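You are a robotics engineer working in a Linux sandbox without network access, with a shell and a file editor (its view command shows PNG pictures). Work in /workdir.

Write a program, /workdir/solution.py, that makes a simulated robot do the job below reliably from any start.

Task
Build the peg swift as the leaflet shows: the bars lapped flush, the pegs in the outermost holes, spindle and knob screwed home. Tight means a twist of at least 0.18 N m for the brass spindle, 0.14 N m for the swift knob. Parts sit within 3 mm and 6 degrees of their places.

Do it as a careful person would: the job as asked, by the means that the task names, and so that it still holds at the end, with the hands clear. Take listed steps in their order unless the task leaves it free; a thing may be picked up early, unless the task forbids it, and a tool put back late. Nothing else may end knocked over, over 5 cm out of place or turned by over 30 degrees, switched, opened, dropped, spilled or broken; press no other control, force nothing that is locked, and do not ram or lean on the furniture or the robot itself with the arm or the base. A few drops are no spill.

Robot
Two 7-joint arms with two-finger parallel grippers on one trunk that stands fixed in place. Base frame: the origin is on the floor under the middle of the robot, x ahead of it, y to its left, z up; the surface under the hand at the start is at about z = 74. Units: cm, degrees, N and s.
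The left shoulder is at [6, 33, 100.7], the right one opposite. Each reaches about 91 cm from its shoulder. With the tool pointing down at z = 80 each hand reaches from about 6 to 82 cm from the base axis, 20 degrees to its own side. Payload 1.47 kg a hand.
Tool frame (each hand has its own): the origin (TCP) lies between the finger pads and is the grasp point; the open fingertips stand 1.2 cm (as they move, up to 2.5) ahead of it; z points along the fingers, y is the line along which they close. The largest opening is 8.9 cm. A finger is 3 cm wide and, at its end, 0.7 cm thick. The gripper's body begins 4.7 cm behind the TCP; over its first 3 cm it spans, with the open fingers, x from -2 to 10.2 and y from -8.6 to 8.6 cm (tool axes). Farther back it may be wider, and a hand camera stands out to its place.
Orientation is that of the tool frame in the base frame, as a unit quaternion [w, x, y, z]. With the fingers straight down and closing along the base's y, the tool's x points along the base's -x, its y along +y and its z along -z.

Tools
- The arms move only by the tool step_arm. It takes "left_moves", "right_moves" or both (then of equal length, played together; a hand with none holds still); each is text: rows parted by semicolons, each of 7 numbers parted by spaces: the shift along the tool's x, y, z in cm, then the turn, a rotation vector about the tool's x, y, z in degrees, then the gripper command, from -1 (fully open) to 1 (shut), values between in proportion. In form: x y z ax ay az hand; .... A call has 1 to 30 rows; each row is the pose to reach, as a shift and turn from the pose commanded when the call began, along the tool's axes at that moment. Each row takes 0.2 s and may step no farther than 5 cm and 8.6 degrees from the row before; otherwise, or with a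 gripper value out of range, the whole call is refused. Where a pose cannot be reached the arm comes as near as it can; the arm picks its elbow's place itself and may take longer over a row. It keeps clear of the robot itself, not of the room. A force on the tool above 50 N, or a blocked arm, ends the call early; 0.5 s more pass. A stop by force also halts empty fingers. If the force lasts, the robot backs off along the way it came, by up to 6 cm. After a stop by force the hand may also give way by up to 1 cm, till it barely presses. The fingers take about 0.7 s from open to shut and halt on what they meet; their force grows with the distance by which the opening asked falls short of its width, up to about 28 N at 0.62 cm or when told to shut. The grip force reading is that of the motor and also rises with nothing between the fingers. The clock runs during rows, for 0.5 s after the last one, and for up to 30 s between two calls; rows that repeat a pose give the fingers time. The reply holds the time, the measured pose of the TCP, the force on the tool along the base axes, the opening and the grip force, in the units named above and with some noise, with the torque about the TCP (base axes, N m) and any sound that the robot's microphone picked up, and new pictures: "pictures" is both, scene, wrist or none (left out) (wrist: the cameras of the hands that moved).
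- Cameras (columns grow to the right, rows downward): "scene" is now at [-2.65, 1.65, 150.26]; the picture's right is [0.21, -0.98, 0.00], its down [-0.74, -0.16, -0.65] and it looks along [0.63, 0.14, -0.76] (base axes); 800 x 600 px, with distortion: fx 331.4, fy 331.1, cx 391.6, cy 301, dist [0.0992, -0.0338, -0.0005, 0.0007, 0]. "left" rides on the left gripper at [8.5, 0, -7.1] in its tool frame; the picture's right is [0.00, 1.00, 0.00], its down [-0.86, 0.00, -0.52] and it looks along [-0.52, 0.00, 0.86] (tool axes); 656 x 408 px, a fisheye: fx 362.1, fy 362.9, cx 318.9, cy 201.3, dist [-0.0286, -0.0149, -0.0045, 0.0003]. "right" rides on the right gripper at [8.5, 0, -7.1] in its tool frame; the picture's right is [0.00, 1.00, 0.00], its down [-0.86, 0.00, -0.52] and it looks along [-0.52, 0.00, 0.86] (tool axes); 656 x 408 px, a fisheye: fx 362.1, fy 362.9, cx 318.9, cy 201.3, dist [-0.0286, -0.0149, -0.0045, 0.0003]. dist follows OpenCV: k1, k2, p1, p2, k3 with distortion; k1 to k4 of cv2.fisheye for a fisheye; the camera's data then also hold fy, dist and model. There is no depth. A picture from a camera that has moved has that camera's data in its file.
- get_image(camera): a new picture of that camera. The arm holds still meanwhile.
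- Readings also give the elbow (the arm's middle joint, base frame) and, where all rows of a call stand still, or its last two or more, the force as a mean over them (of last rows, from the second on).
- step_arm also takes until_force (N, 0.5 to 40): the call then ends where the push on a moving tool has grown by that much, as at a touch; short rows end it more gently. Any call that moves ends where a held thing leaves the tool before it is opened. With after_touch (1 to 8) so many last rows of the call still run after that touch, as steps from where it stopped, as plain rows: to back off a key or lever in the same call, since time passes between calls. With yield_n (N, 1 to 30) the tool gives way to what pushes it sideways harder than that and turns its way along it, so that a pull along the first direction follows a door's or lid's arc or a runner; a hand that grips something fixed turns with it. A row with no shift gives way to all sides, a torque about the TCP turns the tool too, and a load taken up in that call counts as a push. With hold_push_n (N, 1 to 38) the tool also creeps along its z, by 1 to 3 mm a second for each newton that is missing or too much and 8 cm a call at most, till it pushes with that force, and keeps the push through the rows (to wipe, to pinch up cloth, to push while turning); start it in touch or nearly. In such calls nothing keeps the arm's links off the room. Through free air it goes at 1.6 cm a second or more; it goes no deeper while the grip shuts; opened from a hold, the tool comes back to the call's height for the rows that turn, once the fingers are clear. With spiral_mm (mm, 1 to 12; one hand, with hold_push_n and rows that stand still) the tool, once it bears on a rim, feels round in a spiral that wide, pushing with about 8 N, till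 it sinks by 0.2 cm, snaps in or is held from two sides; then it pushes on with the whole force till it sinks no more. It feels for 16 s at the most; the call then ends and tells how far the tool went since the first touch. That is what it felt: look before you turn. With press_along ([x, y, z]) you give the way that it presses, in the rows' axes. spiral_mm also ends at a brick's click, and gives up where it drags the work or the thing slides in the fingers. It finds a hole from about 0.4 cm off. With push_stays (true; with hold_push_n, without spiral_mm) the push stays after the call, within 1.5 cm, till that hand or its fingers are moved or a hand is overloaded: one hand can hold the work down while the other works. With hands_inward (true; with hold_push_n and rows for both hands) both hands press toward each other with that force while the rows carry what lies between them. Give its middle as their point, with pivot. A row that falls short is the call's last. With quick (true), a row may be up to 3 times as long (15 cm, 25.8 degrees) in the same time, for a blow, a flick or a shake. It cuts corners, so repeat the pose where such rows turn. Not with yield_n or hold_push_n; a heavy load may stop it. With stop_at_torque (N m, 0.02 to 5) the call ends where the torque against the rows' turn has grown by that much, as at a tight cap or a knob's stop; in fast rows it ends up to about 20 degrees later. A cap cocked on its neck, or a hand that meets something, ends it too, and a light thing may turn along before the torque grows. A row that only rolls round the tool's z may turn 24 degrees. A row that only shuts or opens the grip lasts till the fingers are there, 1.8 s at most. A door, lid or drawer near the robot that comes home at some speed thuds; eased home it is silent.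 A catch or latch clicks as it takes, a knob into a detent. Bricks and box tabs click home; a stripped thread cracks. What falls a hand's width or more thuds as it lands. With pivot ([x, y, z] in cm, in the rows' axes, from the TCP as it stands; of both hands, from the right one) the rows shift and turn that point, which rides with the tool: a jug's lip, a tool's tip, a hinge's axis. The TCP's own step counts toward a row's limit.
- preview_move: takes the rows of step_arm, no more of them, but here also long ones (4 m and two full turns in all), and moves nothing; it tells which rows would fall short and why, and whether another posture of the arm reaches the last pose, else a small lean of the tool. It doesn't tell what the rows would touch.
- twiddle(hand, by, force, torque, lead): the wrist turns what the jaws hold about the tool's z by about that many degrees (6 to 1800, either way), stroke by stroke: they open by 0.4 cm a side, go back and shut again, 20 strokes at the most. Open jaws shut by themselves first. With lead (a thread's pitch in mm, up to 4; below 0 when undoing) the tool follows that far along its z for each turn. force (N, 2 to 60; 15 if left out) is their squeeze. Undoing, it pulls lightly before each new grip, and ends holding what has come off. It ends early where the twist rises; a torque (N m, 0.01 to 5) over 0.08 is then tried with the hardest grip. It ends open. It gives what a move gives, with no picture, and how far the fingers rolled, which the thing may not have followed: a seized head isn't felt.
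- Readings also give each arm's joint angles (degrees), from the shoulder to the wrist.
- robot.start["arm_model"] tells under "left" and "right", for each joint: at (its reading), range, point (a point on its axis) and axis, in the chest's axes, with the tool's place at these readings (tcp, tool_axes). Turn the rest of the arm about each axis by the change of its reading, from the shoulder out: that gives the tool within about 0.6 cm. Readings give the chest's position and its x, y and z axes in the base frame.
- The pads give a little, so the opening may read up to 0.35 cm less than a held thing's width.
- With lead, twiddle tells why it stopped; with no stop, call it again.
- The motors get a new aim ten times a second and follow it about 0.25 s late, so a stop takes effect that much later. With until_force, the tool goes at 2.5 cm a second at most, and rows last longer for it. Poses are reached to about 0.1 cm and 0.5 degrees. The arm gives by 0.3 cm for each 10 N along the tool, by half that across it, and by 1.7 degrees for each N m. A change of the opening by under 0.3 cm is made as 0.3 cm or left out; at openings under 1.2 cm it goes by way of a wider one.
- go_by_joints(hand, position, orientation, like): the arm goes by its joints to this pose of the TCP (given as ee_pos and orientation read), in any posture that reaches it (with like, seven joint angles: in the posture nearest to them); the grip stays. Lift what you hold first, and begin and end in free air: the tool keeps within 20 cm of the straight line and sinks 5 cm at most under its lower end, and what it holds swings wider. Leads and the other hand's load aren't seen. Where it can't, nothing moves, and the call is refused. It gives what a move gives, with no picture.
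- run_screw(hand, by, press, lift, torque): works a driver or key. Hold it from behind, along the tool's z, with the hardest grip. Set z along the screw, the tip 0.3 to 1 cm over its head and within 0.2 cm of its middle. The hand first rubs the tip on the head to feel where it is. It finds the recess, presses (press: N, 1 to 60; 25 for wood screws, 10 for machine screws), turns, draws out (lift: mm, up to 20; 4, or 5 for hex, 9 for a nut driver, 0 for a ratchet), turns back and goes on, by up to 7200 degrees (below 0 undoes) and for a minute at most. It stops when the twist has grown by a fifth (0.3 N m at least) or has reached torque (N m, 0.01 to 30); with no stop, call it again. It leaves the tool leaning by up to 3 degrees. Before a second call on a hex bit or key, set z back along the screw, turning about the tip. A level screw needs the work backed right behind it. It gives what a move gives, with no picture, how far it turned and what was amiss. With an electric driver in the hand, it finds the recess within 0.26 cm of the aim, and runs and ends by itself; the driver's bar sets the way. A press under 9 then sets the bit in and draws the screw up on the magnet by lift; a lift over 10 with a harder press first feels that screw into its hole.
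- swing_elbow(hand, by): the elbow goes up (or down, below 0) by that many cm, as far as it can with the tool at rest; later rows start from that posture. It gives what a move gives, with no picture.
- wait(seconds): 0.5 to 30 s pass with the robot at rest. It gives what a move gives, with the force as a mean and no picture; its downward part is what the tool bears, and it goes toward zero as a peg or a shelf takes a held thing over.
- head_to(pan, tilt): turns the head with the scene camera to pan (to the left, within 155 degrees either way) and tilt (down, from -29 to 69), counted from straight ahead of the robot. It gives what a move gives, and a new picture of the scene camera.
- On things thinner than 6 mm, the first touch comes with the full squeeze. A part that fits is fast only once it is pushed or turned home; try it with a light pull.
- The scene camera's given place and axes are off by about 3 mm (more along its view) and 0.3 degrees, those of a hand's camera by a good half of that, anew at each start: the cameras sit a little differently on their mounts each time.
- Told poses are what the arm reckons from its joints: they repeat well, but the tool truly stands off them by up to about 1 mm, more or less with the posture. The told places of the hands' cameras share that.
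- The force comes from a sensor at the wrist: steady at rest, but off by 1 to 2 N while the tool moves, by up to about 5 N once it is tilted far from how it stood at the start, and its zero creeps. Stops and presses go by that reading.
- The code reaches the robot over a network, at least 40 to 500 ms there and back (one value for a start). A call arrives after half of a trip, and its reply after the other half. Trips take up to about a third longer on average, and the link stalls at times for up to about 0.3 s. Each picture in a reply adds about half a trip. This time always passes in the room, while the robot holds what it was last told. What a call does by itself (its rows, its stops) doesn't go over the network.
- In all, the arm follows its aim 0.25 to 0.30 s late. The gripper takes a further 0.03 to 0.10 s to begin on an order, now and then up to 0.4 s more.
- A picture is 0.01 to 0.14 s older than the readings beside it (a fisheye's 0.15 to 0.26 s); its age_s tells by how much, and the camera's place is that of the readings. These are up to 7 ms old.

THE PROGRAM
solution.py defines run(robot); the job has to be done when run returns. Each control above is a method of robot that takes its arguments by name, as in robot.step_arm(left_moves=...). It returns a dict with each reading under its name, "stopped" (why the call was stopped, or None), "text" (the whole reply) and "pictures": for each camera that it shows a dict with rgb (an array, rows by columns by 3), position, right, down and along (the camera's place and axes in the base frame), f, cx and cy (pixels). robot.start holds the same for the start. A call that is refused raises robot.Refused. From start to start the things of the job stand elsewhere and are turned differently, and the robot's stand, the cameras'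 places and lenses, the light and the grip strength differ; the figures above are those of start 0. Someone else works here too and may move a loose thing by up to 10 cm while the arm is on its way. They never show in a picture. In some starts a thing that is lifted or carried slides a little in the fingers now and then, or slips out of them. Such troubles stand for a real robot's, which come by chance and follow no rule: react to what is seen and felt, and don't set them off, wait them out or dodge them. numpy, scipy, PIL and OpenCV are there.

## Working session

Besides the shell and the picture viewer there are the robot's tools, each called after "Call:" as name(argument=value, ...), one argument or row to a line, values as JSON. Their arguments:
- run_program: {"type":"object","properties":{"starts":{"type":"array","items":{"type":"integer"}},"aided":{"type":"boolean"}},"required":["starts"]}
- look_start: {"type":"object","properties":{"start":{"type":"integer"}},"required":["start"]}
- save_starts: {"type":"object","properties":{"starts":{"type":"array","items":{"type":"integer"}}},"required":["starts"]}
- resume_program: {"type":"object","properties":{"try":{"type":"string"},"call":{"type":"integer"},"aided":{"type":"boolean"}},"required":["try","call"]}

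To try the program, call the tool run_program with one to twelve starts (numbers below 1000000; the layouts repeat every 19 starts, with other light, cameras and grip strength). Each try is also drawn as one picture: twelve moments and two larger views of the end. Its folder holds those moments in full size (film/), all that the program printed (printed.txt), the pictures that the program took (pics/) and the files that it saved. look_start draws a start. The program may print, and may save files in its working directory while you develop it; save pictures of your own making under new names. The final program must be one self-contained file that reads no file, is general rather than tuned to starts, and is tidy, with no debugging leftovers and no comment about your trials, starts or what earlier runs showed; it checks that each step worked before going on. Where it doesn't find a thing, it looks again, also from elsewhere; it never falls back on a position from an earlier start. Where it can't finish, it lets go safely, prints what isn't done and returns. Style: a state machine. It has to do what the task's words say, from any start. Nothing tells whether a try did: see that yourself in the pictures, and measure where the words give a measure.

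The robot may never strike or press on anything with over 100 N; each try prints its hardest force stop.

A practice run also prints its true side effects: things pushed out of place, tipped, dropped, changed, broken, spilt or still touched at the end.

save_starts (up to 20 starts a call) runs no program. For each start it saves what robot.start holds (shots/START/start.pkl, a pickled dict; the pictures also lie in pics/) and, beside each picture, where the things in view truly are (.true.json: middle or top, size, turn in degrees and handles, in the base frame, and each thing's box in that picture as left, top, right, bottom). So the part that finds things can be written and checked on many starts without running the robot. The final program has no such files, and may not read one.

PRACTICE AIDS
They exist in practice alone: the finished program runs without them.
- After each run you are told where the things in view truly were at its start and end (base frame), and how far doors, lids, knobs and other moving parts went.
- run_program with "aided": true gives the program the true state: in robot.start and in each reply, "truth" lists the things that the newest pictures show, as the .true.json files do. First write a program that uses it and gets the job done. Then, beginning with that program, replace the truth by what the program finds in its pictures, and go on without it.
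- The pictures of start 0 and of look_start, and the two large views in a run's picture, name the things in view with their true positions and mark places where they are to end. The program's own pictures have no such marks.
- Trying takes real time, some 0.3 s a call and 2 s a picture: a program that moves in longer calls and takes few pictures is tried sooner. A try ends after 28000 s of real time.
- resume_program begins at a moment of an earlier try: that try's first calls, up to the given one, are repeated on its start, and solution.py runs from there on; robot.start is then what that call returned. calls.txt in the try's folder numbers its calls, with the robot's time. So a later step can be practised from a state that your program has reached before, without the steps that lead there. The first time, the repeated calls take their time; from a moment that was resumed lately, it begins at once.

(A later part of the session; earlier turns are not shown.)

```bash
cd /workdir && cat dev/src/40_hand.py dev/src/50_plan.py
```

```text
# ---------------------------------------------------------------- moving a hand

class Setback(Exception):
    """A step did not go as planned; the state machine looks again and retries."""


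class Rig:
    """The robot with its latest readings."""

    def __init__(self, robot):
        self.robot = robot
        self.readings = dict(robot.start)

    def call(self, control, **arguments):
        try:
            reply = getattr(self.robot, control)(**arguments)
        except self.robot.Refused as refusal:
            raise Setback(f"the robot refused {control}: {refusal}") from refusal
        self.readings.update(reply)
        return reply


class Hand:
    """One arm with its gripper and its camera."""

    PARKED = np.array([-47.0, -35.0, 0.0, 143.0, 0.0, 72.0, -98.0])
    WIDEST = 8.9

    def __init__(self, rig, name):
        self.rig, self.name = rig, name
        start = rig.robot.start
        self.chain = Chain(start["arm_model"][name], Pose(np.array(start["chest position"]), np.array(start["chest axes"]).T))
        self.mount = None
        self.asked_opening = self.WIDEST

    def reading(self, what):
        return np.array(self.rig.readings[f"{self.name}_{what}"], float)

    @property
    def pose(self):
        return Pose(self.reading("ee_pos"), Rotation.from_quat(np.roll(self.reading("orientation"), -1)).as_matrix())

    @property
    def joints(self):
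        return self.reading("joint angles")

    @property
    def opening(self):
        return float(self.reading("grip_width"))

    def steady(self, what):
        """The upward part of a force or a torque, as a mean over some readings at rest."""
        return np.mean([self.rig.call("wait", seconds=0.5)[f"{self.name}_{what}"][2] for _ in range(3)])

    def rows(self, poses, start):
        grip = 1 - 2 * self.asked_opening / self.WIDEST
        rows = [(*start.to_local(pose.at), *rotvec(start.axes.T @ pose.axes), grip) for pose in poses]
        return {f"{self.name}_moves": ";".join(" ".join(f"{value:.4f}" for value in row) for row in rows)}

    def play(self, poses, **options):
        """Runs through poses, one a row. Returns why the robot stopped early, or None."""
        for first in range(0, len(poses), 30):
            start = poses[first - 1] if first else self.pose
            stopped = self.rig.call("step_arm", **self.rows(poses[first:first + 30], start), **options)["stopped"]
            if stopped:
                return stopped
        return None

    def follow(self, poses, **options):
        stopped = self.play(between(self.pose, poses[0]) + poses[1:], **options)
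        if stopped or np.linalg.norm(self.pose.at - poses[-1].at) > 1.5:
            raise Setback(f"the {self.name} hand did not get through: {stopped or 'out of reach'}")

    def move(self, pose, step=3.0, **options):
        self.follow(between(self.pose, pose, step), **options)

    def servo(self, pose, point=np.zeros(3), tolerance=0.05):
        """Moves to a pose and corrects till a point of the tool frame stands where it should."""
        self.follow(between(self.pose, pose, 2.0, 5.0) + [pose])
        for _ in range(4):
            miss = pose.to_parent(point) - self.pose.to_parent(point)
            if np.linalg.norm(miss) < tolerance:
                break
            self.play([self.pose.shifted(0.7 * miss)] * 2)

    def feel(self, shift, step=0.1, force=3.0):
        """Moves by a shift till the tool meets something. A stop counts only if a second try gets no farther."""
        goal, zero = self.pose.shifted(shift), self.reading("contact_force")
        for attempt in range(5):
            before = self.pose.at
            stopped = self.play(between(self.pose, goal, step), until_force=force)
            if not stopped or (attempt and np.linalg.norm(self.pose.at - before) < 0.15):
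                break
        return bool(stopped) or (zero - self.reading("contact_force")) @ unit(shift) > force

    def wiggle(self, radius):
        """Rubs round in a spiral under a light downward push, so that a load which rests on a rim slips in."""
        start, radii = self.pose, radius * np.r_[np.linspace(0.3, 1, 14), np.ones(11), 0.6, 0.3, 0, 0]
        self.play([start.shifted(size * heading(30 * row)) for row, size in enumerate(radii)],
                  hold_push_n=3, press_along=(-UP @ start.axes).tolist())

    def open_to(self, opening):
        self.asked_opening = opening
        self.play([self.pose])

    def holds(self, width):
        return self.asked_opening == 0 and -0.45 < self.opening - width < 0.45

    def roll(self, degrees, step, still=0, **options):
        """Turns about the tool's axis; above zero drives a screw in."""
        start, count = self.pose, math.ceil(abs(degrees) / step)
        poses = [start @ Pose.level(np.zeros(3), degrees * (row + 1) / count) for row in range(count)]
        return self.play(poses + poses[-1:] * still, **options)

    def room_to_roll(self, sense):
        return self.chain.limits[6, 1] - 20 - sense * self.chain.roll_sign * self.joints[6]

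    def swing_to(self, joints):
        """Goes by the joints, through free air."""
        if np.abs(joints - self.joints).max() > 4:
            pose = self.chain.forward(joints)[0]
            stopped = self.rig.call("go_by_joints", hand=self.name, position=pose.at.tolist(), like=joints.tolist(),
                                    orientation=np.roll(Rotation.from_matrix(pose.axes).as_quat(), 1).tolist())["stopped"]
            if stopped:
                raise Setback(f"the {self.name} hand did not get through: {stopped}")

    def rise(self, z):
        if self.pose.at[2] < z - 1:
            self.play(between(self.pose, self.pose.shifted(2.5 * UP)))
            self.move(self.chain.raised(self.pose, z))

    def look(self):
        """A picture from the hand at rest, with its own fingers masked out."""
        reply = self.rig.call("step_arm", **self.rows([self.pose], self.pose), pictures="wrist")
        picture = Picture(reply["pictures"][self.name])
        if self.mount is not None:
            picture.remount(self.mount)
        return picture.without([self.pose.to_parent(corners(box)) for box in finger_boxes(self.opening)])


# ---------------------------------------------------------------- planning

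PEGGING_BEARING = -110.0
FINGER_GAPS = (1.0, 0.55)


@dataclasses.dataclass
class Transfer:
    """A way to take a thing and carry it to where the hand looks at its goal."""

    hand: Hand
    grasp: Grasp
    opening: float
    goal: Pose = None
    route: list = None


class Planner:
    """Chooses the site, places to put things aside, grasps and routes."""

    def __init__(self, bench, hands):
        self.bench, self.hands = bench, hands

    @property
    def free_air(self):
        """The height above which the hands may swing about."""
        return self.bench.table_z + 25.0

    def is_clear(self, poses, opening, obstacles, margin, load=None):
        """Whether the hand, and a load given by its shape and its pose in the hand, keep a margin from obstacles."""
        fingers, body = finger_boxes(opening), np.concatenate([corners(box) for box in BODY_BOXES])
        for tool in poses:
            near = tool.to_local(obstacles[np.linalg.norm(obstacles - tool.at, axis=1) < 34])
            if (box_distance(near, fingers) < margin or box_distance(near, BODY_BOXES) < margin + 0.4
                    or tool.to_parent(body)[:, 2].min() < self.bench.table_z + 0.8
                    or load and box_distance(load[1].to_local(near), load[0].box[None]) < margin):
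                return False
        return True

    # -- the site

    def room(self, thing, points, site):
        """How far points of a loose thing lie from the space that the swift needs before that thing is built in."""
        bench = self.bench
        x, y, z = np.moveaxis(site.to_local(points), -1, 0)
        from_feet = -crossed(LOWER_FOOT.length, LOWER_FOOT.width)(x, y)
        from_rotor = np.hypot(x, y) - ROTOR_RADIUS
        if thing in (bench.upper_arm, bench.knob):
            return from_rotor.min(-1) - 1.5
        return np.where(z > 5, from_rotor - 0.5, from_feet - 1.5).min(-1)

    def in_the_way(self, site, slack):
        return [thing for thing in self.bench.parts[1:]
                if thing.pose and not thing.built and self.room(thing, thing.points, site) < slack]

    def out_of_reach(self):
        """The loose parts that no hand can take in a way that serves to build them in."""
        return [thing for thing in self.bench.parts if thing.pose and not thing.built
                and not any(self.takes(thing, np.zeros((0, 3)), False, self.hands))]

    def choose_site(self):
        """The pose for the lower foot, in reach of both hands, for which the fewest parts have to give way."""
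        bench, options = self.bench, []
        for place in lattice(np.arange(46, 72, 1.5), np.arange(-16, 26, 1.5), (bench.table_z,)):
            stretch = max(flat_distance(place, hand.chain.shoulder) for hand in self.hands)
            for yaw in range(0, 90, 15) if stretch < 68 else ():
                site = Pose.level(place, yaw)
                ends = np.concatenate([site.turned(quarter).to_parent(corners(LOWER_FOOT.box)) for quarter in (0, 90)])
                spare = min(bench.depth_on_table(ends).min() - 1.5,
                            *(self.room(thing, thing.points, site) - 1 for thing in bench.known(*bench.parts)))
                if spare > 0:
                    cost = len(self.in_the_way(site, 1.0)) + 0.06 * max(stretch - 61, 0) + 0.1 * max(3 - spare, 0)
                    options.append((cost, site))
        if not options:
            raise Setback("there is no room for the swift")
        return min(options, key=lambda option: option[0])[1]

    def goals(self, thing):
        """The poses, alike by symmetry, in which a thing may come to rest on the swift."""
        bench = self.bench
        place, yaws = at_height(bench.site.at, bench.table_z + thing.rest), np.arange(0, 360, 20)
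        if thing in bench.pegs:
            end = min(bench.free_holes(), key=lambda hole: abs(wrap(hole - PEGGING_BEARING)))
            place = bench.hole(end)
        elif thing in bench.feet:
            yaws = bench.site.yaw + 90 * bench.feet.index(thing) + np.array([0, 180])
        elif thing in bench.arms:
            lower = bench.lower_arm.pose.yaw if bench.lower_arm.built else self.first_rotor_yaw()
            yaws = lower + 90 * bench.arms.index(thing) + np.array([0, 180])
        return [Pose.level(place, yaw) for yaw in yaws]

    def first_rotor_yaw(self):
        """The lower arm's yaw from which three quarter turns for the pegs leave least to turn at the end."""
        return min((PEGGING_BEARING, PEGGING_BEARING + 90), key=lambda yaw: self.left_to_turn(yaw - 270))

    def left_to_turn(self, yaw):
        """The clockwise turn that brings the lower arm from a yaw to where the leaflet shows it."""
        return (yaw - self.bench.site.yaw - 45 + 2.5) % 180 - 2.5

    def suits(self, thing, hand, tool):
        """Whether a hand can do the rest of a step from this pose on the swift."""
        if thing is self.bench.knob:
            joints = hand.chain.posture(tool)
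            return joints is not None and hand.chain.roll_sign * joints[6] < 0
        if thing in self.bench.pegs:
            return abs(wrap(tool.yaw - PEGGING_BEARING)) < 75
        return True

    # -- grasps and routes

    def way_down(self, hand, pose):
        """The joints in free air over a pose and the poses down to it, or None."""
        top = hand.chain.raised(pose, self.free_air)
        joints = hand.chain.posture(top)
        return None if joints is None else (joints, between(top, pose))

    @staticmethod
    def hover(hand, tool):
        """Where the hand looks at a thing before it takes it."""
        return hand.chain.raised(tool, tool.at[2] + 8.0)

    def takes(self, thing, obstacles, any_way, hands):
        """The ways to take a thing, the best first, each with the arm's joints at the grasp."""
        grasps, options = thing.shape.grasps(thing.pose, self.bench.table_z, any_way), []
        for hand, grasp in itertools.product(hands, grasps):
            tool = thing.pose @ grasp.tool
            spare = hand.chain.spare_reach(tool.shifted(2.5 * UP))
            if spare > 1.0:
                facing = abs(wrap(tool.yaw - bearing(hand.chain.shoulder - tool.at)))
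                options += [(grasp.cost + 1.5 * narrow + facing / 120 + 0.2 * max(5 - spare, 0)
                             + flat_distance(tool.at, hand.chain.shoulder) / 30, Transfer(hand, grasp, thing.shape.width + 2 * gap))
                            for narrow, gap in enumerate(FINGER_GAPS)]
        for _, transfer in sorted(options, key=lambda option: option[0]):
            hand, tool = transfer.hand, thing.pose @ transfer.grasp.tool
            hover, above = self.hover(hand, tool), tool.shifted(2.5 * UP)
            last = between(hover, above) + between(above, tool)
            if self.is_clear(last[::-1], transfer.opening, obstacles, 0.4):
                way = self.way_down(hand, hover)
                if way and self.is_clear(way[1], transfer.opening, obstacles, 1.0):
                    joints = hand.chain.follow(way[1] + last, way[0])
                    if joints is not None:
                        yield transfer, joints

    def route(self, hand, joints, start, stops, load, obstacles):
        """The poses that carry a load from the start to the first of the stops; the arm must reach the others too."""
        chain, lifted = hand.chain, start.shifted(2.5 * UP)
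        onward = [pose for pair in itertools.pairwise(stops) for pose in between(*pair)]
        for winding in (0, 1, -1):
            if abs(wrap(stops[0].yaw - start.yaw) + 360 * winding) > 300:
                continue
            for lift in (6.0, 11.0, 16.0):
                z = max(start.at[2] + lift, stops[0].at[2])
                first, last = chain.raised(start, z), chain.raised(stops[0], z)
                poses = between(lifted, first) + between(first, last, winding=winding) + between(last, stops[0])
                if lift == 6.0 and chain.follow([lifted] + poses + onward, joints) is None:
                    break
                if self.is_clear(poses, load[0].width, obstacles, 1.0, load):
                    if chain.follow([lifted] + poses + onward, joints) is not None:
                        return [lifted] + poses
                    break
        return None

    @staticmethod
    def viewpoint(hand, thing, place):
        """Where the hand looks at its load and the swift, given its pose with the load in place."""
        ahead, aside, up = thing.shape.view
        left = heading(place.yaw + 90)
        return place.shifted(ahead * heading(place.yaw) + math.copysign(aside, left @ (hand.chain.shoulder - place.at)) * left
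                             + (thing.entry - thing.rest + up) * UP)

    def complete(self, thing, transfer, joints, goals, obstacles, aside):
        """The transfer with a goal and a route, or None. aside: the goals are places on the bare table."""
        hand, held = transfer.hand, transfer.grasp.held
        start = thing.pose @ transfer.grasp.tool
        places = [(goal @ held.inverse(), goal) for goal in goals]
        tried = 0
        for place, goal in sorted(places, key=lambda entry: abs(wrap(entry[0].yaw - bearing(hand.chain.shoulder - entry[0].at)))
                                  + 0.3 * abs(wrap(entry[0].yaw - start.yaw))):
            over = place.shifted((1.5 if aside else thing.entry - thing.rest) * UP)
            stops = [place.shifted(4 * UP) if aside else self.viewpoint(hand, thing, place), over, place]
            if (min(map(hand.chain.spare_reach, stops)) > 1.0 and (aside or self.suits(thing, hand, place))
                    and self.is_clear(stops[1:], thing.shape.width + 2 * FINGER_GAPS[1], obstacles, 0.1)):
                route = self.route(hand, joints, start, stops, (thing.shape, held), obstacles)
                if route:
                    return dataclasses.replace(transfer, goal=goal, route=route)
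                tried += 1
                if tried == 10:
                    break
        return None

    def to_swift(self, thing, hands=None, ignored=()):
        """A transfer that builds a thing in, or None."""
        obstacles, goals = self.bench.obstacles(thing, *ignored), self.goals(thing)
        for transfer, joints in itertools.islice(self.takes(thing, obstacles, False, hands or self.hands), 10):
            transfer = self.complete(thing, transfer, joints, goals, obstacles, aside=False)
            if transfer:
                return transfer
        return None

    def free_places(self, thing):
        """Resting poses clear of the swift and of all else, the handiest first and no two nearly alike."""
        bench, shape, options = self.bench, thing.shape, []
        others = spatial.KDTree(bench.obstacles(thing)[:, :2])
        places = lattice(np.arange(42, 82, 2.0), np.arange(-58, 66, 2.0), (0,))
        stretch = np.min([flat_distance(places, hand.chain.shoulder) for hand in self.hands], 0)
        for turned in (0,) if thing in (bench.washer, bench.knob) else range(-165, 181, 15):
            pose = bench.resting(shape, (0, 0), thing.pose.yaw + turned)
            points = places[:, None] + pose.to_parent(shape.skin[::len(shape.skin) // 200 * 10 + 3])
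            gaps = others.query(points[..., :2], distance_upper_bound=8)[0].min(1).clip(max=7)
            free = (gaps > 3.5) & (bench.depth_on_table(points).min(1) > shape.roaming) & (self.room(thing, points, bench.site) > 2.5)
            costs = flat_distance(places, thing.pose.at) + abs(turned) / 8 + 3 * (stretch - 60).clip(0) - 2 * gaps
            options += [(cost, pose.shifted(place)) for cost, place in zip(costs[free], places[free])]
        offered = []
        for _, pose in sorted(options, key=lambda option: option[0]):
            if all(flat_distance(pose.at, other.at) + abs(wrap(pose.yaw - other.yaw)) / 4 > 7 for other in offered):
                offered.append(pose)
                yield pose

    def is_handy(self, thing, pose):
        """Whether a thing could be built in from a pose, once the site is cleared."""
        ignored = self.in_the_way(self.bench.site, 1.0) + [bar for bar in self.bench.feet[:1] if not bar.built]
        old, thing.pose = thing.pose, pose
        try:
            return self.to_swift(thing, ignored=ignored) is not None
        finally:
            thing.pose = old

    def aside(self, thing):
        """A transfer to a free place from which the thing can be built in, or None."""
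        obstacles = self.bench.obstacles(thing)
        takes = list(itertools.islice(self.takes(thing, obstacles, True, self.hands), 8))
        for pose in itertools.islice(self.free_places(thing), 40 if takes else 0):
            handy = all(self.is_handy(thing, pose.turned(turned).shifted(0.7 * AHEAD)) for turned in (-5, 5))
            goals = [pose.turned(yaw) for yaw in range(0, 360, 30)] if thing in (self.bench.washer, self.bench.knob) else [pose]
            for transfer, joints in takes if handy else ():
                transfer = self.complete(thing, transfer, joints, goals, obstacles, aside=True)
                if transfer:
                    return transfer
        return None
```

```bash
cd /workdir && cat dev/src/60_skills.py
```

```text
# ---------------------------------------------------------------- seeing

def level_fit(pictures, outline, pose, spread=(1.0, 1.0, 0.01, 3.0), reaches=(8, 4, 2, 2)):
    """Fits a shift and a turn about the vertical. Returns the pose and the share of the outline that shows."""
    def posed(values):
        return pose.shifted(values[:3]).turned(values[3])

    values, share = fit(pictures, outline, posed, spread, reaches)
    return posed(values), share


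def find_near(picture, outline, pose, turns, distance=2.1):
    """Like level_fit, for a pose that is known only to within a distance and some turns."""
    steps = spaced(-distance, distance, 0.3)
    return level_fit([picture], outline, search(picture, outline, map(pose.turned, turns), lattice(steps, steps, (0,)), 0.25))


def lapped(bars):
    """The outline of one bar, or of two lapped ones, in the frame of the lower."""
    def outline(eye):
        return np.concatenate([placed(bar.shape.outline if bar is bars[-1] else bar.shape.sides,
                                      bars[0].pose.inverse() @ bar.pose, eye) for bar in bars])
    return outline


class Sight:
    """Keeps the bench up to date from the cameras' pictures."""

    LEAST_SHARE = 0.35

    def __init__(self, rig, bench, hands):
        self.rig, self.bench, self.hands = rig, bench, hands
        self.scene_offset = np.zeros(3)

    def scene(self, pan, tilt):
        picture = Picture(self.rig.call("head_to", pan=pan, tilt=tilt)["pictures"]["scene"])
        picture.camera = picture.told.shifted(self.scene_offset)
        return picture.without([hand.pose.to_parent(corners(box + [[-1.5], [1.5]]))
                                for hand in self.hands for box in (*BODY_BOXES, *finger_boxes(hand.opening))])

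    def mount(self, pictures, bar):
        """How a hand camera truly sits, from pictures of a bar with the hand turned all round."""
        pose, _ = find_near(pictures[0], bar.shape.outline, bar.pose, bar.shape.turns)

        def posed(values):
            for picture in pictures:
                picture.remount(values[3:])
            return pose.shifted(values[0] * AHEAD + values[1] * LEFT).turned(values[2])

        values, share = fit(pictures, bar.shape.outline, posed, (1, 1, 3) + (0.2,) * 6, (16, 8, 4, 2, 2))
        if share < 0.6:
            raise Setback("the pictures of a hand camera do not agree")
        found = posed(values)
        self.scene_offset += found.at - bar.pose.at
        self.bench.shift_all(found.at - bar.pose.at)
        return values[3:]

    def uncovered(self, picture, things, level):
        """The picture without the other parts, as far as they stand above a level."""
        others = [part.points for part in self.bench.known(*things, self.bench.rack, self.bench.leaflet)]
        return picture.without([points[points[:, 2] > level] for points in others])

    def locate(self, picture, thing, grip):
        """Finds a loose thing near the place where it was last seen, and with it the bars beside the grip."""
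        pose, share = find_near(picture, thing.shape.outline, thing.pose, thing.shape.turns)
        if share < self.LEAST_SHARE:
            raise Setback(f"the {thing.name} is not where it was")
        thing.pose = pose
        for bar in self.bench.known(thing):
            if isinstance(bar.shape, Bar) and not bar.built and flat_distance(bar.points, grip).min() < 7:
                pose, share = find_near(picture, bar.shape.outline, bar.pose, bar.shape.turns, 1.2)
                bar.pose = pose if share > 0.6 else bar.pose

    def locate_bars(self, picture, bars, turns):
        """Where the lower of some lapped bars of the swift now is."""
        old, outline = bars[0].pose, lapped(bars)
        picture = self.uncovered(picture, bars, old.at[2] + bars[0].shape.top + 0.3)
        pose, share = max(level_fit([picture], outline, old), find_near(picture, outline, old, turns, 1.2),
                          key=lambda found: found[1])
        if share < self.LEAST_SHARE:
            raise Setback("the swift is not where it was")
        return pose

    def locate_feet(self, picture):
        feet = [foot for foot in self.bench.feet if foot.built]
        self.bench.move_swift(self.locate_bars(picture, feet, (-4, -2, 0, 2, 4)) @ self.bench.site.inverse())

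    def locate_swift(self, picture):
        """Finds the swift by its topmost bars."""
        arms = [arm for arm in self.bench.arms if arm.built]
        if arms:
            pose = self.locate_bars(picture, arms, range(-44, 45, 2))
            self.bench.move_swift(Pose(at_height(pose.at - arms[0].pose.at, 0)))
            self.bench.turn_rotor(wrap(pose.yaw - arms[0].pose.yaw))
        elif self.bench.lower_foot.built:
            self.locate_feet(picture)

    def is_seated(self, picture, thing):
        """Whether a part of the swift shows at the height at which it is thought to be."""
        try:
            self.locate_swift(picture)
        except Setback:
            return False
        picture = self.uncovered(picture, [thing], thing.points[:, 2].max() + 0.3)
        start = search(picture, thing.shape.outline, [thing.pose], lattice((0,), (0,), spaced(-0.4, 2.4, 0.1)), 0.15)
        pose, share = level_fit([picture], thing.shape.outline, start, (0.04, 0.04, 0.5, 1.0), (4, 2, 2))
        return share > self.LEAST_SHARE and -0.45 < pose.at[2] - thing.pose.at[2] < 0.35

    @staticmethod
    def in_hand(picture, tool, shape, held):
        """A load's pose in the hand, allowing for a slide between the pads."""
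        def posed(values):
            return held.rotated(from_rotvec(values[3:]), np.zeros(3)).shifted(values[:3])

        values, share = fit([picture], shape.outline, lambda values: tool @ posed(values), (0.15, 0.15, 0.06, 0.3, 0.7, 1.0))
        return posed(values) if share > Sight.LEAST_SHARE else held


# ---------------------------------------------------------------- handling the parts

@dataclasses.dataclass
class Load:
    """A thing in a hand, with its pose there and the way it came."""

    hand: Hand
    thing: Thing
    held: Pose
    route: list

    @property
    def pose(self):
        return self.hand.pose @ self.held


class Builder:
    """The skills that the steps are made of."""

    def __init__(self, robot):
        self.rig = Rig(robot)
        self.left, self.right = self.hands = [Hand(self.rig, name) for name in ("left", "right")]
        self.bench = Bench(table_z=74.0)
        self.sight = Sight(self.rig, self.bench, self.hands)
        self.planner = Planner(self.bench, self.hands)
        self.load = None

    # -- moving the empty hands

    def park(self, *hands):
        for hand in hands:
            hand.rise(self.planner.free_air)
            hand.swing_to(hand.PARKED)

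    def approach(self, hand, pose):
        """Brings an empty hand to a pose, by way of free air unless it is nearly there."""
        way = self.planner.way_down(hand, pose)
        if way is None:
            raise Setback(f"the {hand.name} hand can't reach {pose.at.round()}")
        joints, poses = way
        if np.linalg.norm(hand.pose.at - pose.at) < 4 and abs(hand.joints[6] - joints[6]) < 40:
            hand.move(pose)
        else:
            hand.rise(self.planner.free_air)
            hand.swing_to(joints)
            hand.follow(poses)

    def nearest_hand(self, place):
        return min(self.hands, key=lambda hand: flat_distance(hand.chain.shoulder, place))

    def upright(self, hand, place, height, turned=0.0):
        """The hand pointing down at a height over the table, its wrist turned so far from the middle of its range."""
        return Pose(at_height(place, self.bench.table_z + height), tool_axes(bearing(hand.chain.shoulder - place) + turned))

    # -- looking round

    def survey(self):
        """Finds all things with the scene camera; the hand cameras look for what it misses."""
        bench = self.bench
        self.park(*self.hands)
        last_seen = {thing: thing.pose.at for thing in bench.known()}
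        bench.survey(self.sight.scene(8, 48))
        hints = [last_seen[thing] for thing in bench.missing() if thing in last_seen]
        for place in [*hints, *lattice((52, 76), (-40, -12, 16, 44), (0,))]:
            if bench.missing():
                hand = self.nearest_hand(place)
                self.approach(hand, hand.chain.raised(self.upright(hand, place, 0), self.planner.free_air))
                bench.find_missing(TopView(hand.look(), bench.table_z + 1.0))
                self.park(hand)

    def touch_table(self):
        """Measures the table's height with a light touch on a bare spot."""
        bench = self.bench
        spots = lattice(np.arange(46, 66, 2.0), np.arange(-40, 41, 2.0), (0,))
        gaps = spatial.KDTree(bench.obstacles()[:, :2]).query(spots[:, :2])[0]
        spot = spots[np.argmax(np.minimum(gaps, 2 * bench.depth_on_table(spots)).clip(max=14) - np.abs(spots[:, 1]) / 20)]
        hand = self.nearest_hand(spot)
        hand.open_to(3.0)
        self.approach(hand, self.upright(hand, spot, 6.0))
        if not hand.feel(-7 * UP, 0.2):
            raise Setback("the table is not where it should be")
        bench.table_z = hand.pose.at[2] - fingertip(3.0)

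    def calibrate_camera(self, hand):
        ends = [(arm, arm.pose.to_parent(end * 14 * AHEAD)) for arm in self.bench.arms if arm.pose for end in (1, -1)]
        if not ends:
            raise Setback("the swift's arms are nowhere to be seen")
        arm, place = min(ends, key=lambda end: flat_distance(end[1], hand.chain.shoulder))
        views = [hand.chain.raised(self.upright(hand, place, 14.0, turned), 0) for turned in (-135, -45, 45, 135)]
        hand.open_to(hand.WIDEST)
        self.approach(hand, views[0])
        pictures = []
        for view in views:
            hand.move(view)
            pictures.append(hand.look())
        hand.mount = self.sight.mount(pictures, arm)
        self.park(hand)

    # -- taking, carrying and setting down

    def take(self, thing, plan):
        """Takes a thing as plan() says, planning anew after a close look. Returns the transfer."""
        hand = None
        for close_look in (True, False):
            transfer = plan()
            if transfer is None:
                raise Setback(f"there is no way to take the {thing.name}")
            if hand not in (None, transfer.hand):
                self.park(hand)
            hand, tool = transfer.hand, thing.pose @ transfer.grasp.tool
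            hand.open_to(transfer.opening)
            self.approach(hand, self.planner.hover(hand, tool))
            if close_look:
                self.sight.locate(hand.look(), thing, tool.at)
        hand.servo(tool.shifted(2.5 * UP))
        if hand.feel(-2.5 * UP, 0.3, force=4.0):
            raise Setback(f"the fingers met something at the {thing.name}")
        hand.servo(tool, tolerance=0.08)
        hand.open_to(0)
        if not hand.holds(thing.shape.width):
            raise Setback(f"the fingers missed the {thing.name}")
        held = transfer.grasp.held.shifted(hand.pose.to_local(tool.at) * (1, 0, 1))
        self.load = Load(hand, thing, held, [hand.pose] + transfer.route)
        return transfer

    def carry(self):
        hand, route = self.load.hand, self.load.route
        hand.move(hand.pose.shifted(2.5 * UP), step=0.6)
        hand.follow(route[2:])

    def check_grip(self):
        if not self.load.hand.holds(self.load.thing.shape.width):
            raise Setback(f"the {self.load.thing.name} has slipped out")

    def check_load(self):
        """Takes a picture and finds the load in it. Returns the picture."""
        load = self.load
        self.check_grip()
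        picture = load.hand.look()
        load.held = self.sight.in_hand(picture, load.hand.pose, load.thing.shape, load.held)
        load.thing.pose = load.pose
        return picture

    def let_go(self):
        load, self.load = self.load, None
        load.thing.pose = load.pose
        load.hand.open_to(load.thing.shape.width + 2 * FINGER_GAPS[1])
        load.hand.move(load.hand.pose @ Pose(-4 * UP), step=1.0)

    def set_down(self, pose):
        """Lowers the load to a resting pose on the table and lets go."""
        load = self.load
        load.hand.servo((pose @ load.held.inverse()).shifted(3 * UP))
        load.hand.feel(-4 * UP, 0.15)
        if load.pose.at[2] > pose.at[2] + 0.4:
            raise Setback(f"something lies under the {load.thing.name}")
        self.let_go()
        load.thing.pose = pose

    def put_aside(self, thing):
        """Moves a loose thing to a free place from which it can be built in. Returns whether there is one."""
        if self.planner.aside(thing) is None:
            return False
        transfer = self.take(thing, lambda: self.planner.aside(thing))
        self.carry()
        self.check_load()
        self.set_down(transfer.goal)
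        return True

    def put_back(self):
        """Takes the load back the way it came."""
        load = self.load
        hand = load.hand
        nearest = np.argmin([np.linalg.norm(pose.at - hand.pose.at) for pose in load.route[1:]]) + 1
        hand.play(between(hand.pose, hand.pose.shifted(max(load.route[nearest].at[2] - hand.pose.at[2], 0) * UP), 1.0))
        hand.follow(load.route[nearest:0:-1])
        hand.servo(load.route[0].shifted(2 * UP))
        hand.feel(-2.5 * UP)
        self.let_go()

    def recover(self):
        """Leaves both hands empty, and clear of the things."""
        if self.load and self.load.hand.holds(self.load.thing.shape.width):
            try:
                self.put_back()
            except Setback:
                self.load.hand.feel(-20 * UP, 0.4)
        self.load = None
        for hand in self.hands:
            if hand.asked_opening == 0:
                hand.open_to(min(hand.opening + 1.2, hand.WIDEST))
        self.park(*self.hands)

    # -- building

    def aim(self, planned, nudge=np.zeros(3)):
        """Looks at the load and the swift, and brings the load just over its place."""
        load = self.load
        hand, thing = load.hand, load.thing
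        self.sight.locate_swift(self.check_load())
        goal = min(self.planner.goals(thing), key=lambda goal: abs(wrap(goal.yaw - planned.yaw)))
        place = goal.shifted((thing.entry - thing.rest) * UP + nudge) @ load.held.inverse()
        hand.move(place.shifted(UP))
        hand.servo(place, load.held.to_parent(thing.shape.box[0, 2] * UP))

    def back_off(self):
        """Lifts the load off the swift, to where the hand looked at both."""
        load = self.load
        lift = self.bench.table_z + load.thing.entry + 1.0 - load.pose.at[2]
        load.hand.move(load.hand.pose.shifted(lift * UP), step=0.5)
        load.hand.move(load.route[-1])

    def shortfall(self):
        """How far the load is above the height at which it should come to rest."""
        return self.load.pose.at[2] - self.bench.table_z - self.load.thing.rest

    def lower_in(self, planned):
        """Lowers the load into its place on the swift, till it rests there."""
        hand = self.load.hand
        for _ in range(4):
            self.aim(planned)
            for radius in (0.15, 0.22, 0.32, None):
                touched = hand.feel(-max(self.shortfall() + 0.6, 0.3) * UP)
                self.check_grip()
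                if touched and abs(self.shortfall()) < 0.3:
                    return
                if radius is None or self.shortfall() < 0:
                    break
                hand.wiggle(radius)
            self.back_off()
        raise Setback(f"the {self.load.thing.name} does not go into its place")

    def leave_in_place(self):
        """Lets go of the load, which now belongs to the swift."""
        thing = self.load.thing
        self.let_go()
        thing.pose = min(self.planner.goals(thing), key=lambda goal: abs(wrap(goal.yaw - thing.pose.yaw)))
        thing.built = True

    def looks_seated(self, hand, thing):
        """Whether a part shows at its height on the swift, from where the hand is or else from other sides."""
        for turned in (-70, 70):
            if self.sight.is_seated(hand.look(), thing):
                return True
            self.approach(hand, self.upright(hand, thing.pose.at, max(thing.points[:, 2].max() - self.bench.table_z + 4, 13), turned))
        return self.sight.is_seated(hand.look(), thing)

    def start_thread(self):
        """Screws the load on for most of a turn and tries it with a light pull."""
        hand = self.load.hand
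        hand.roll(min(hand.room_to_roll(1), 270), 4, hold_push_n=6)
        hand.play([hand.pose.shifted(0.15 * UP)] * 2)
        if not hand.feel(0.6 * UP, 0.05, force=2.0):
            raise Setback(f"the {self.load.thing.name} has not caught its thread")

    @staticmethod
    def nip_up(hand, zero, needed):
        """Turns on in small steps, pressing the swift to the table. Returns whether the twist has safely passed a value."""
        twists = []
        while len(twists) < 20 and hand.room_to_roll(1) > -10 and (len(twists) < 6 or max(twists) > 0.1):
            hand.roll(2.5, 2.5, still=3, hold_push_n=5)
            twists.append(hand.reading("moment")[2] - zero)
            if (np.array(twists) > needed + 0.11).sum() >= 2 or (np.array(twists) > needed + 0.05).sum() >= 8:
                return True
        return False

    def stroke(self, hand, zero, needed):
        """Turns what the hand grips as far as the wrist allows. Returns whether it has become tight."""
        for _ in range(3):
            if hand.room_to_roll(1) > 20:
                stopped = hand.roll(min(hand.room_to_roll(1), 135), 4.5, hold_push_n=5, stop_at_torque=0.1)
                if (stopped or hand.reading("moment")[2] - zero > 0.12) and self.nip_up(hand, zero, needed):
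                    return True
        return False

    def screw_home(self, thing, grip_height, needed):
        """Screws a part down, stroke by stroke, till it takes more than the needed twist."""
        bench = self.bench
        hand, opening = self.nearest_hand(bench.site.at), thing.shape.width + 1.6
        hand.open_to(opening)
        self.approach(hand, self.upright(hand, bench.site.at, grip_height + 4, 145))
        zero = hand.steady("moment")
        for _ in range(10):
            self.sight.locate_swift(hand.look())
            hand.servo(Pose(at_height(bench.site.at, bench.table_z + grip_height), tool_axes(hand.pose.yaw)), tolerance=0.08)
            hand.open_to(0)
            if not hand.holds(thing.shape.width):
                raise Setback(f"the fingers missed the {thing.name}")
            tight = self.stroke(hand, zero, needed)
            hand.open_to(opening)
            hand.move(hand.pose.shifted(4 * UP), step=2.0)
            if tight:
                break
            hand.roll(-hand.room_to_roll(-1), 20)
        else:
            raise Setback(f"the {thing.name} does not get tight")
        thing.pose = Pose(at_height(thing.pose.at, bench.table_z + thing.seat), thing.pose.axes)
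        if not self.looks_seated(hand, thing):
            raise Setback(f"the {thing.name} is tight but not home")

    def astride(self, end, height):
        """The left hand's pose over the arm that points to a bearing."""
        return Pose(at_height(self.bench.site.at + 11.0 * heading(end), self.bench.table_z + height), tool_axes(end))

    def look_at_rotor(self):
        self.approach(self.left, self.astride(PEGGING_BEARING + 180, 20.0))
        picture = self.left.look()
        self.sight.locate_swift(picture)
        return picture

    def spin(self, degrees, near):
        """Turns the arms clockwise; the left hand ends holding the one that then points near a bearing."""
        hand = self.left
        end = near + degrees + wrap(self.bench.lower_arm.pose.yaw - near - degrees, 90)
        hand.open_to(LOWER_ARM.width + 1.4)
        self.approach(hand, self.astride(end, 14.0))
        self.sight.locate_swift(hand.look())
        start = end + wrap(self.bench.lower_arm.pose.yaw - end, 90)
        hand.servo(self.astride(start, 12.0))
        if hand.feel(-3.0 * UP, 0.4, force=5.0):
            raise Setback("the fingers met the swift's arm")
        hand.follow([self.astride(start + share * (end - degrees - start), 9.0)
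                     for share in np.linspace(0, 1, 2 + int(abs(degrees) / 3))])
        hand.servo(self.astride(end - degrees, 9.0))
        hand.open_to(0)
        self.bench.turn_rotor(end - degrees - start)
        if not hand.holds(LOWER_ARM.width):
            raise Setback("the fingers missed the swift's arm")

    def release_rotor(self):
        self.left.open_to(LOWER_ARM.width + 1.4)
        self.left.move(self.left.pose.shifted(4 * UP), step=1.0)

    def lift_both(self, left_by, right_by):
        moves = [hand.rows([hand.pose.shifted(by * UP)] * 4, hand.pose) for hand, by in zip(self.hands, (left_by, right_by))]
        self.rig.call("step_arm", **moves[0], **moves[1])

    def push_peg(self):
        """Pushes the peg down while the left hand keeps the arm level. Returns whether it went home."""
        left, right = self.hands
        level, zero = left.pose.at[2], right.steady("contact_force")
        lowered = give = force = 0.0
        for _ in range(20):
            self.lift_both(-give, -0.3 if force < 2 else -0.15)
            self.check_grip()
            lowered, give = lowered + give, left.pose.at[2] - level
            force, gap = right.reading("mean force")[2] - zero, self.shortfall() + 1.4 * give
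            if force > (4 if gap > 1.0 else 17 if gap > 0.15 else 10) or gap < -0.7:
                break
        self.lift_both(lowered, 0.03 * force)
        return gap < 0.5

    def plug_in(self, planned):
        """Sets the peg in its hole; if it lands on the rim, the next tries aim a little to each side."""
        for tries in range(8):
            self.aim(planned, 0.1 * heading(60 * tries) * (tries > 1))
            if self.push_peg():
                return
            self.back_off()
        raise Setback(f"{self.load.thing.name} does not go into its hole")
```

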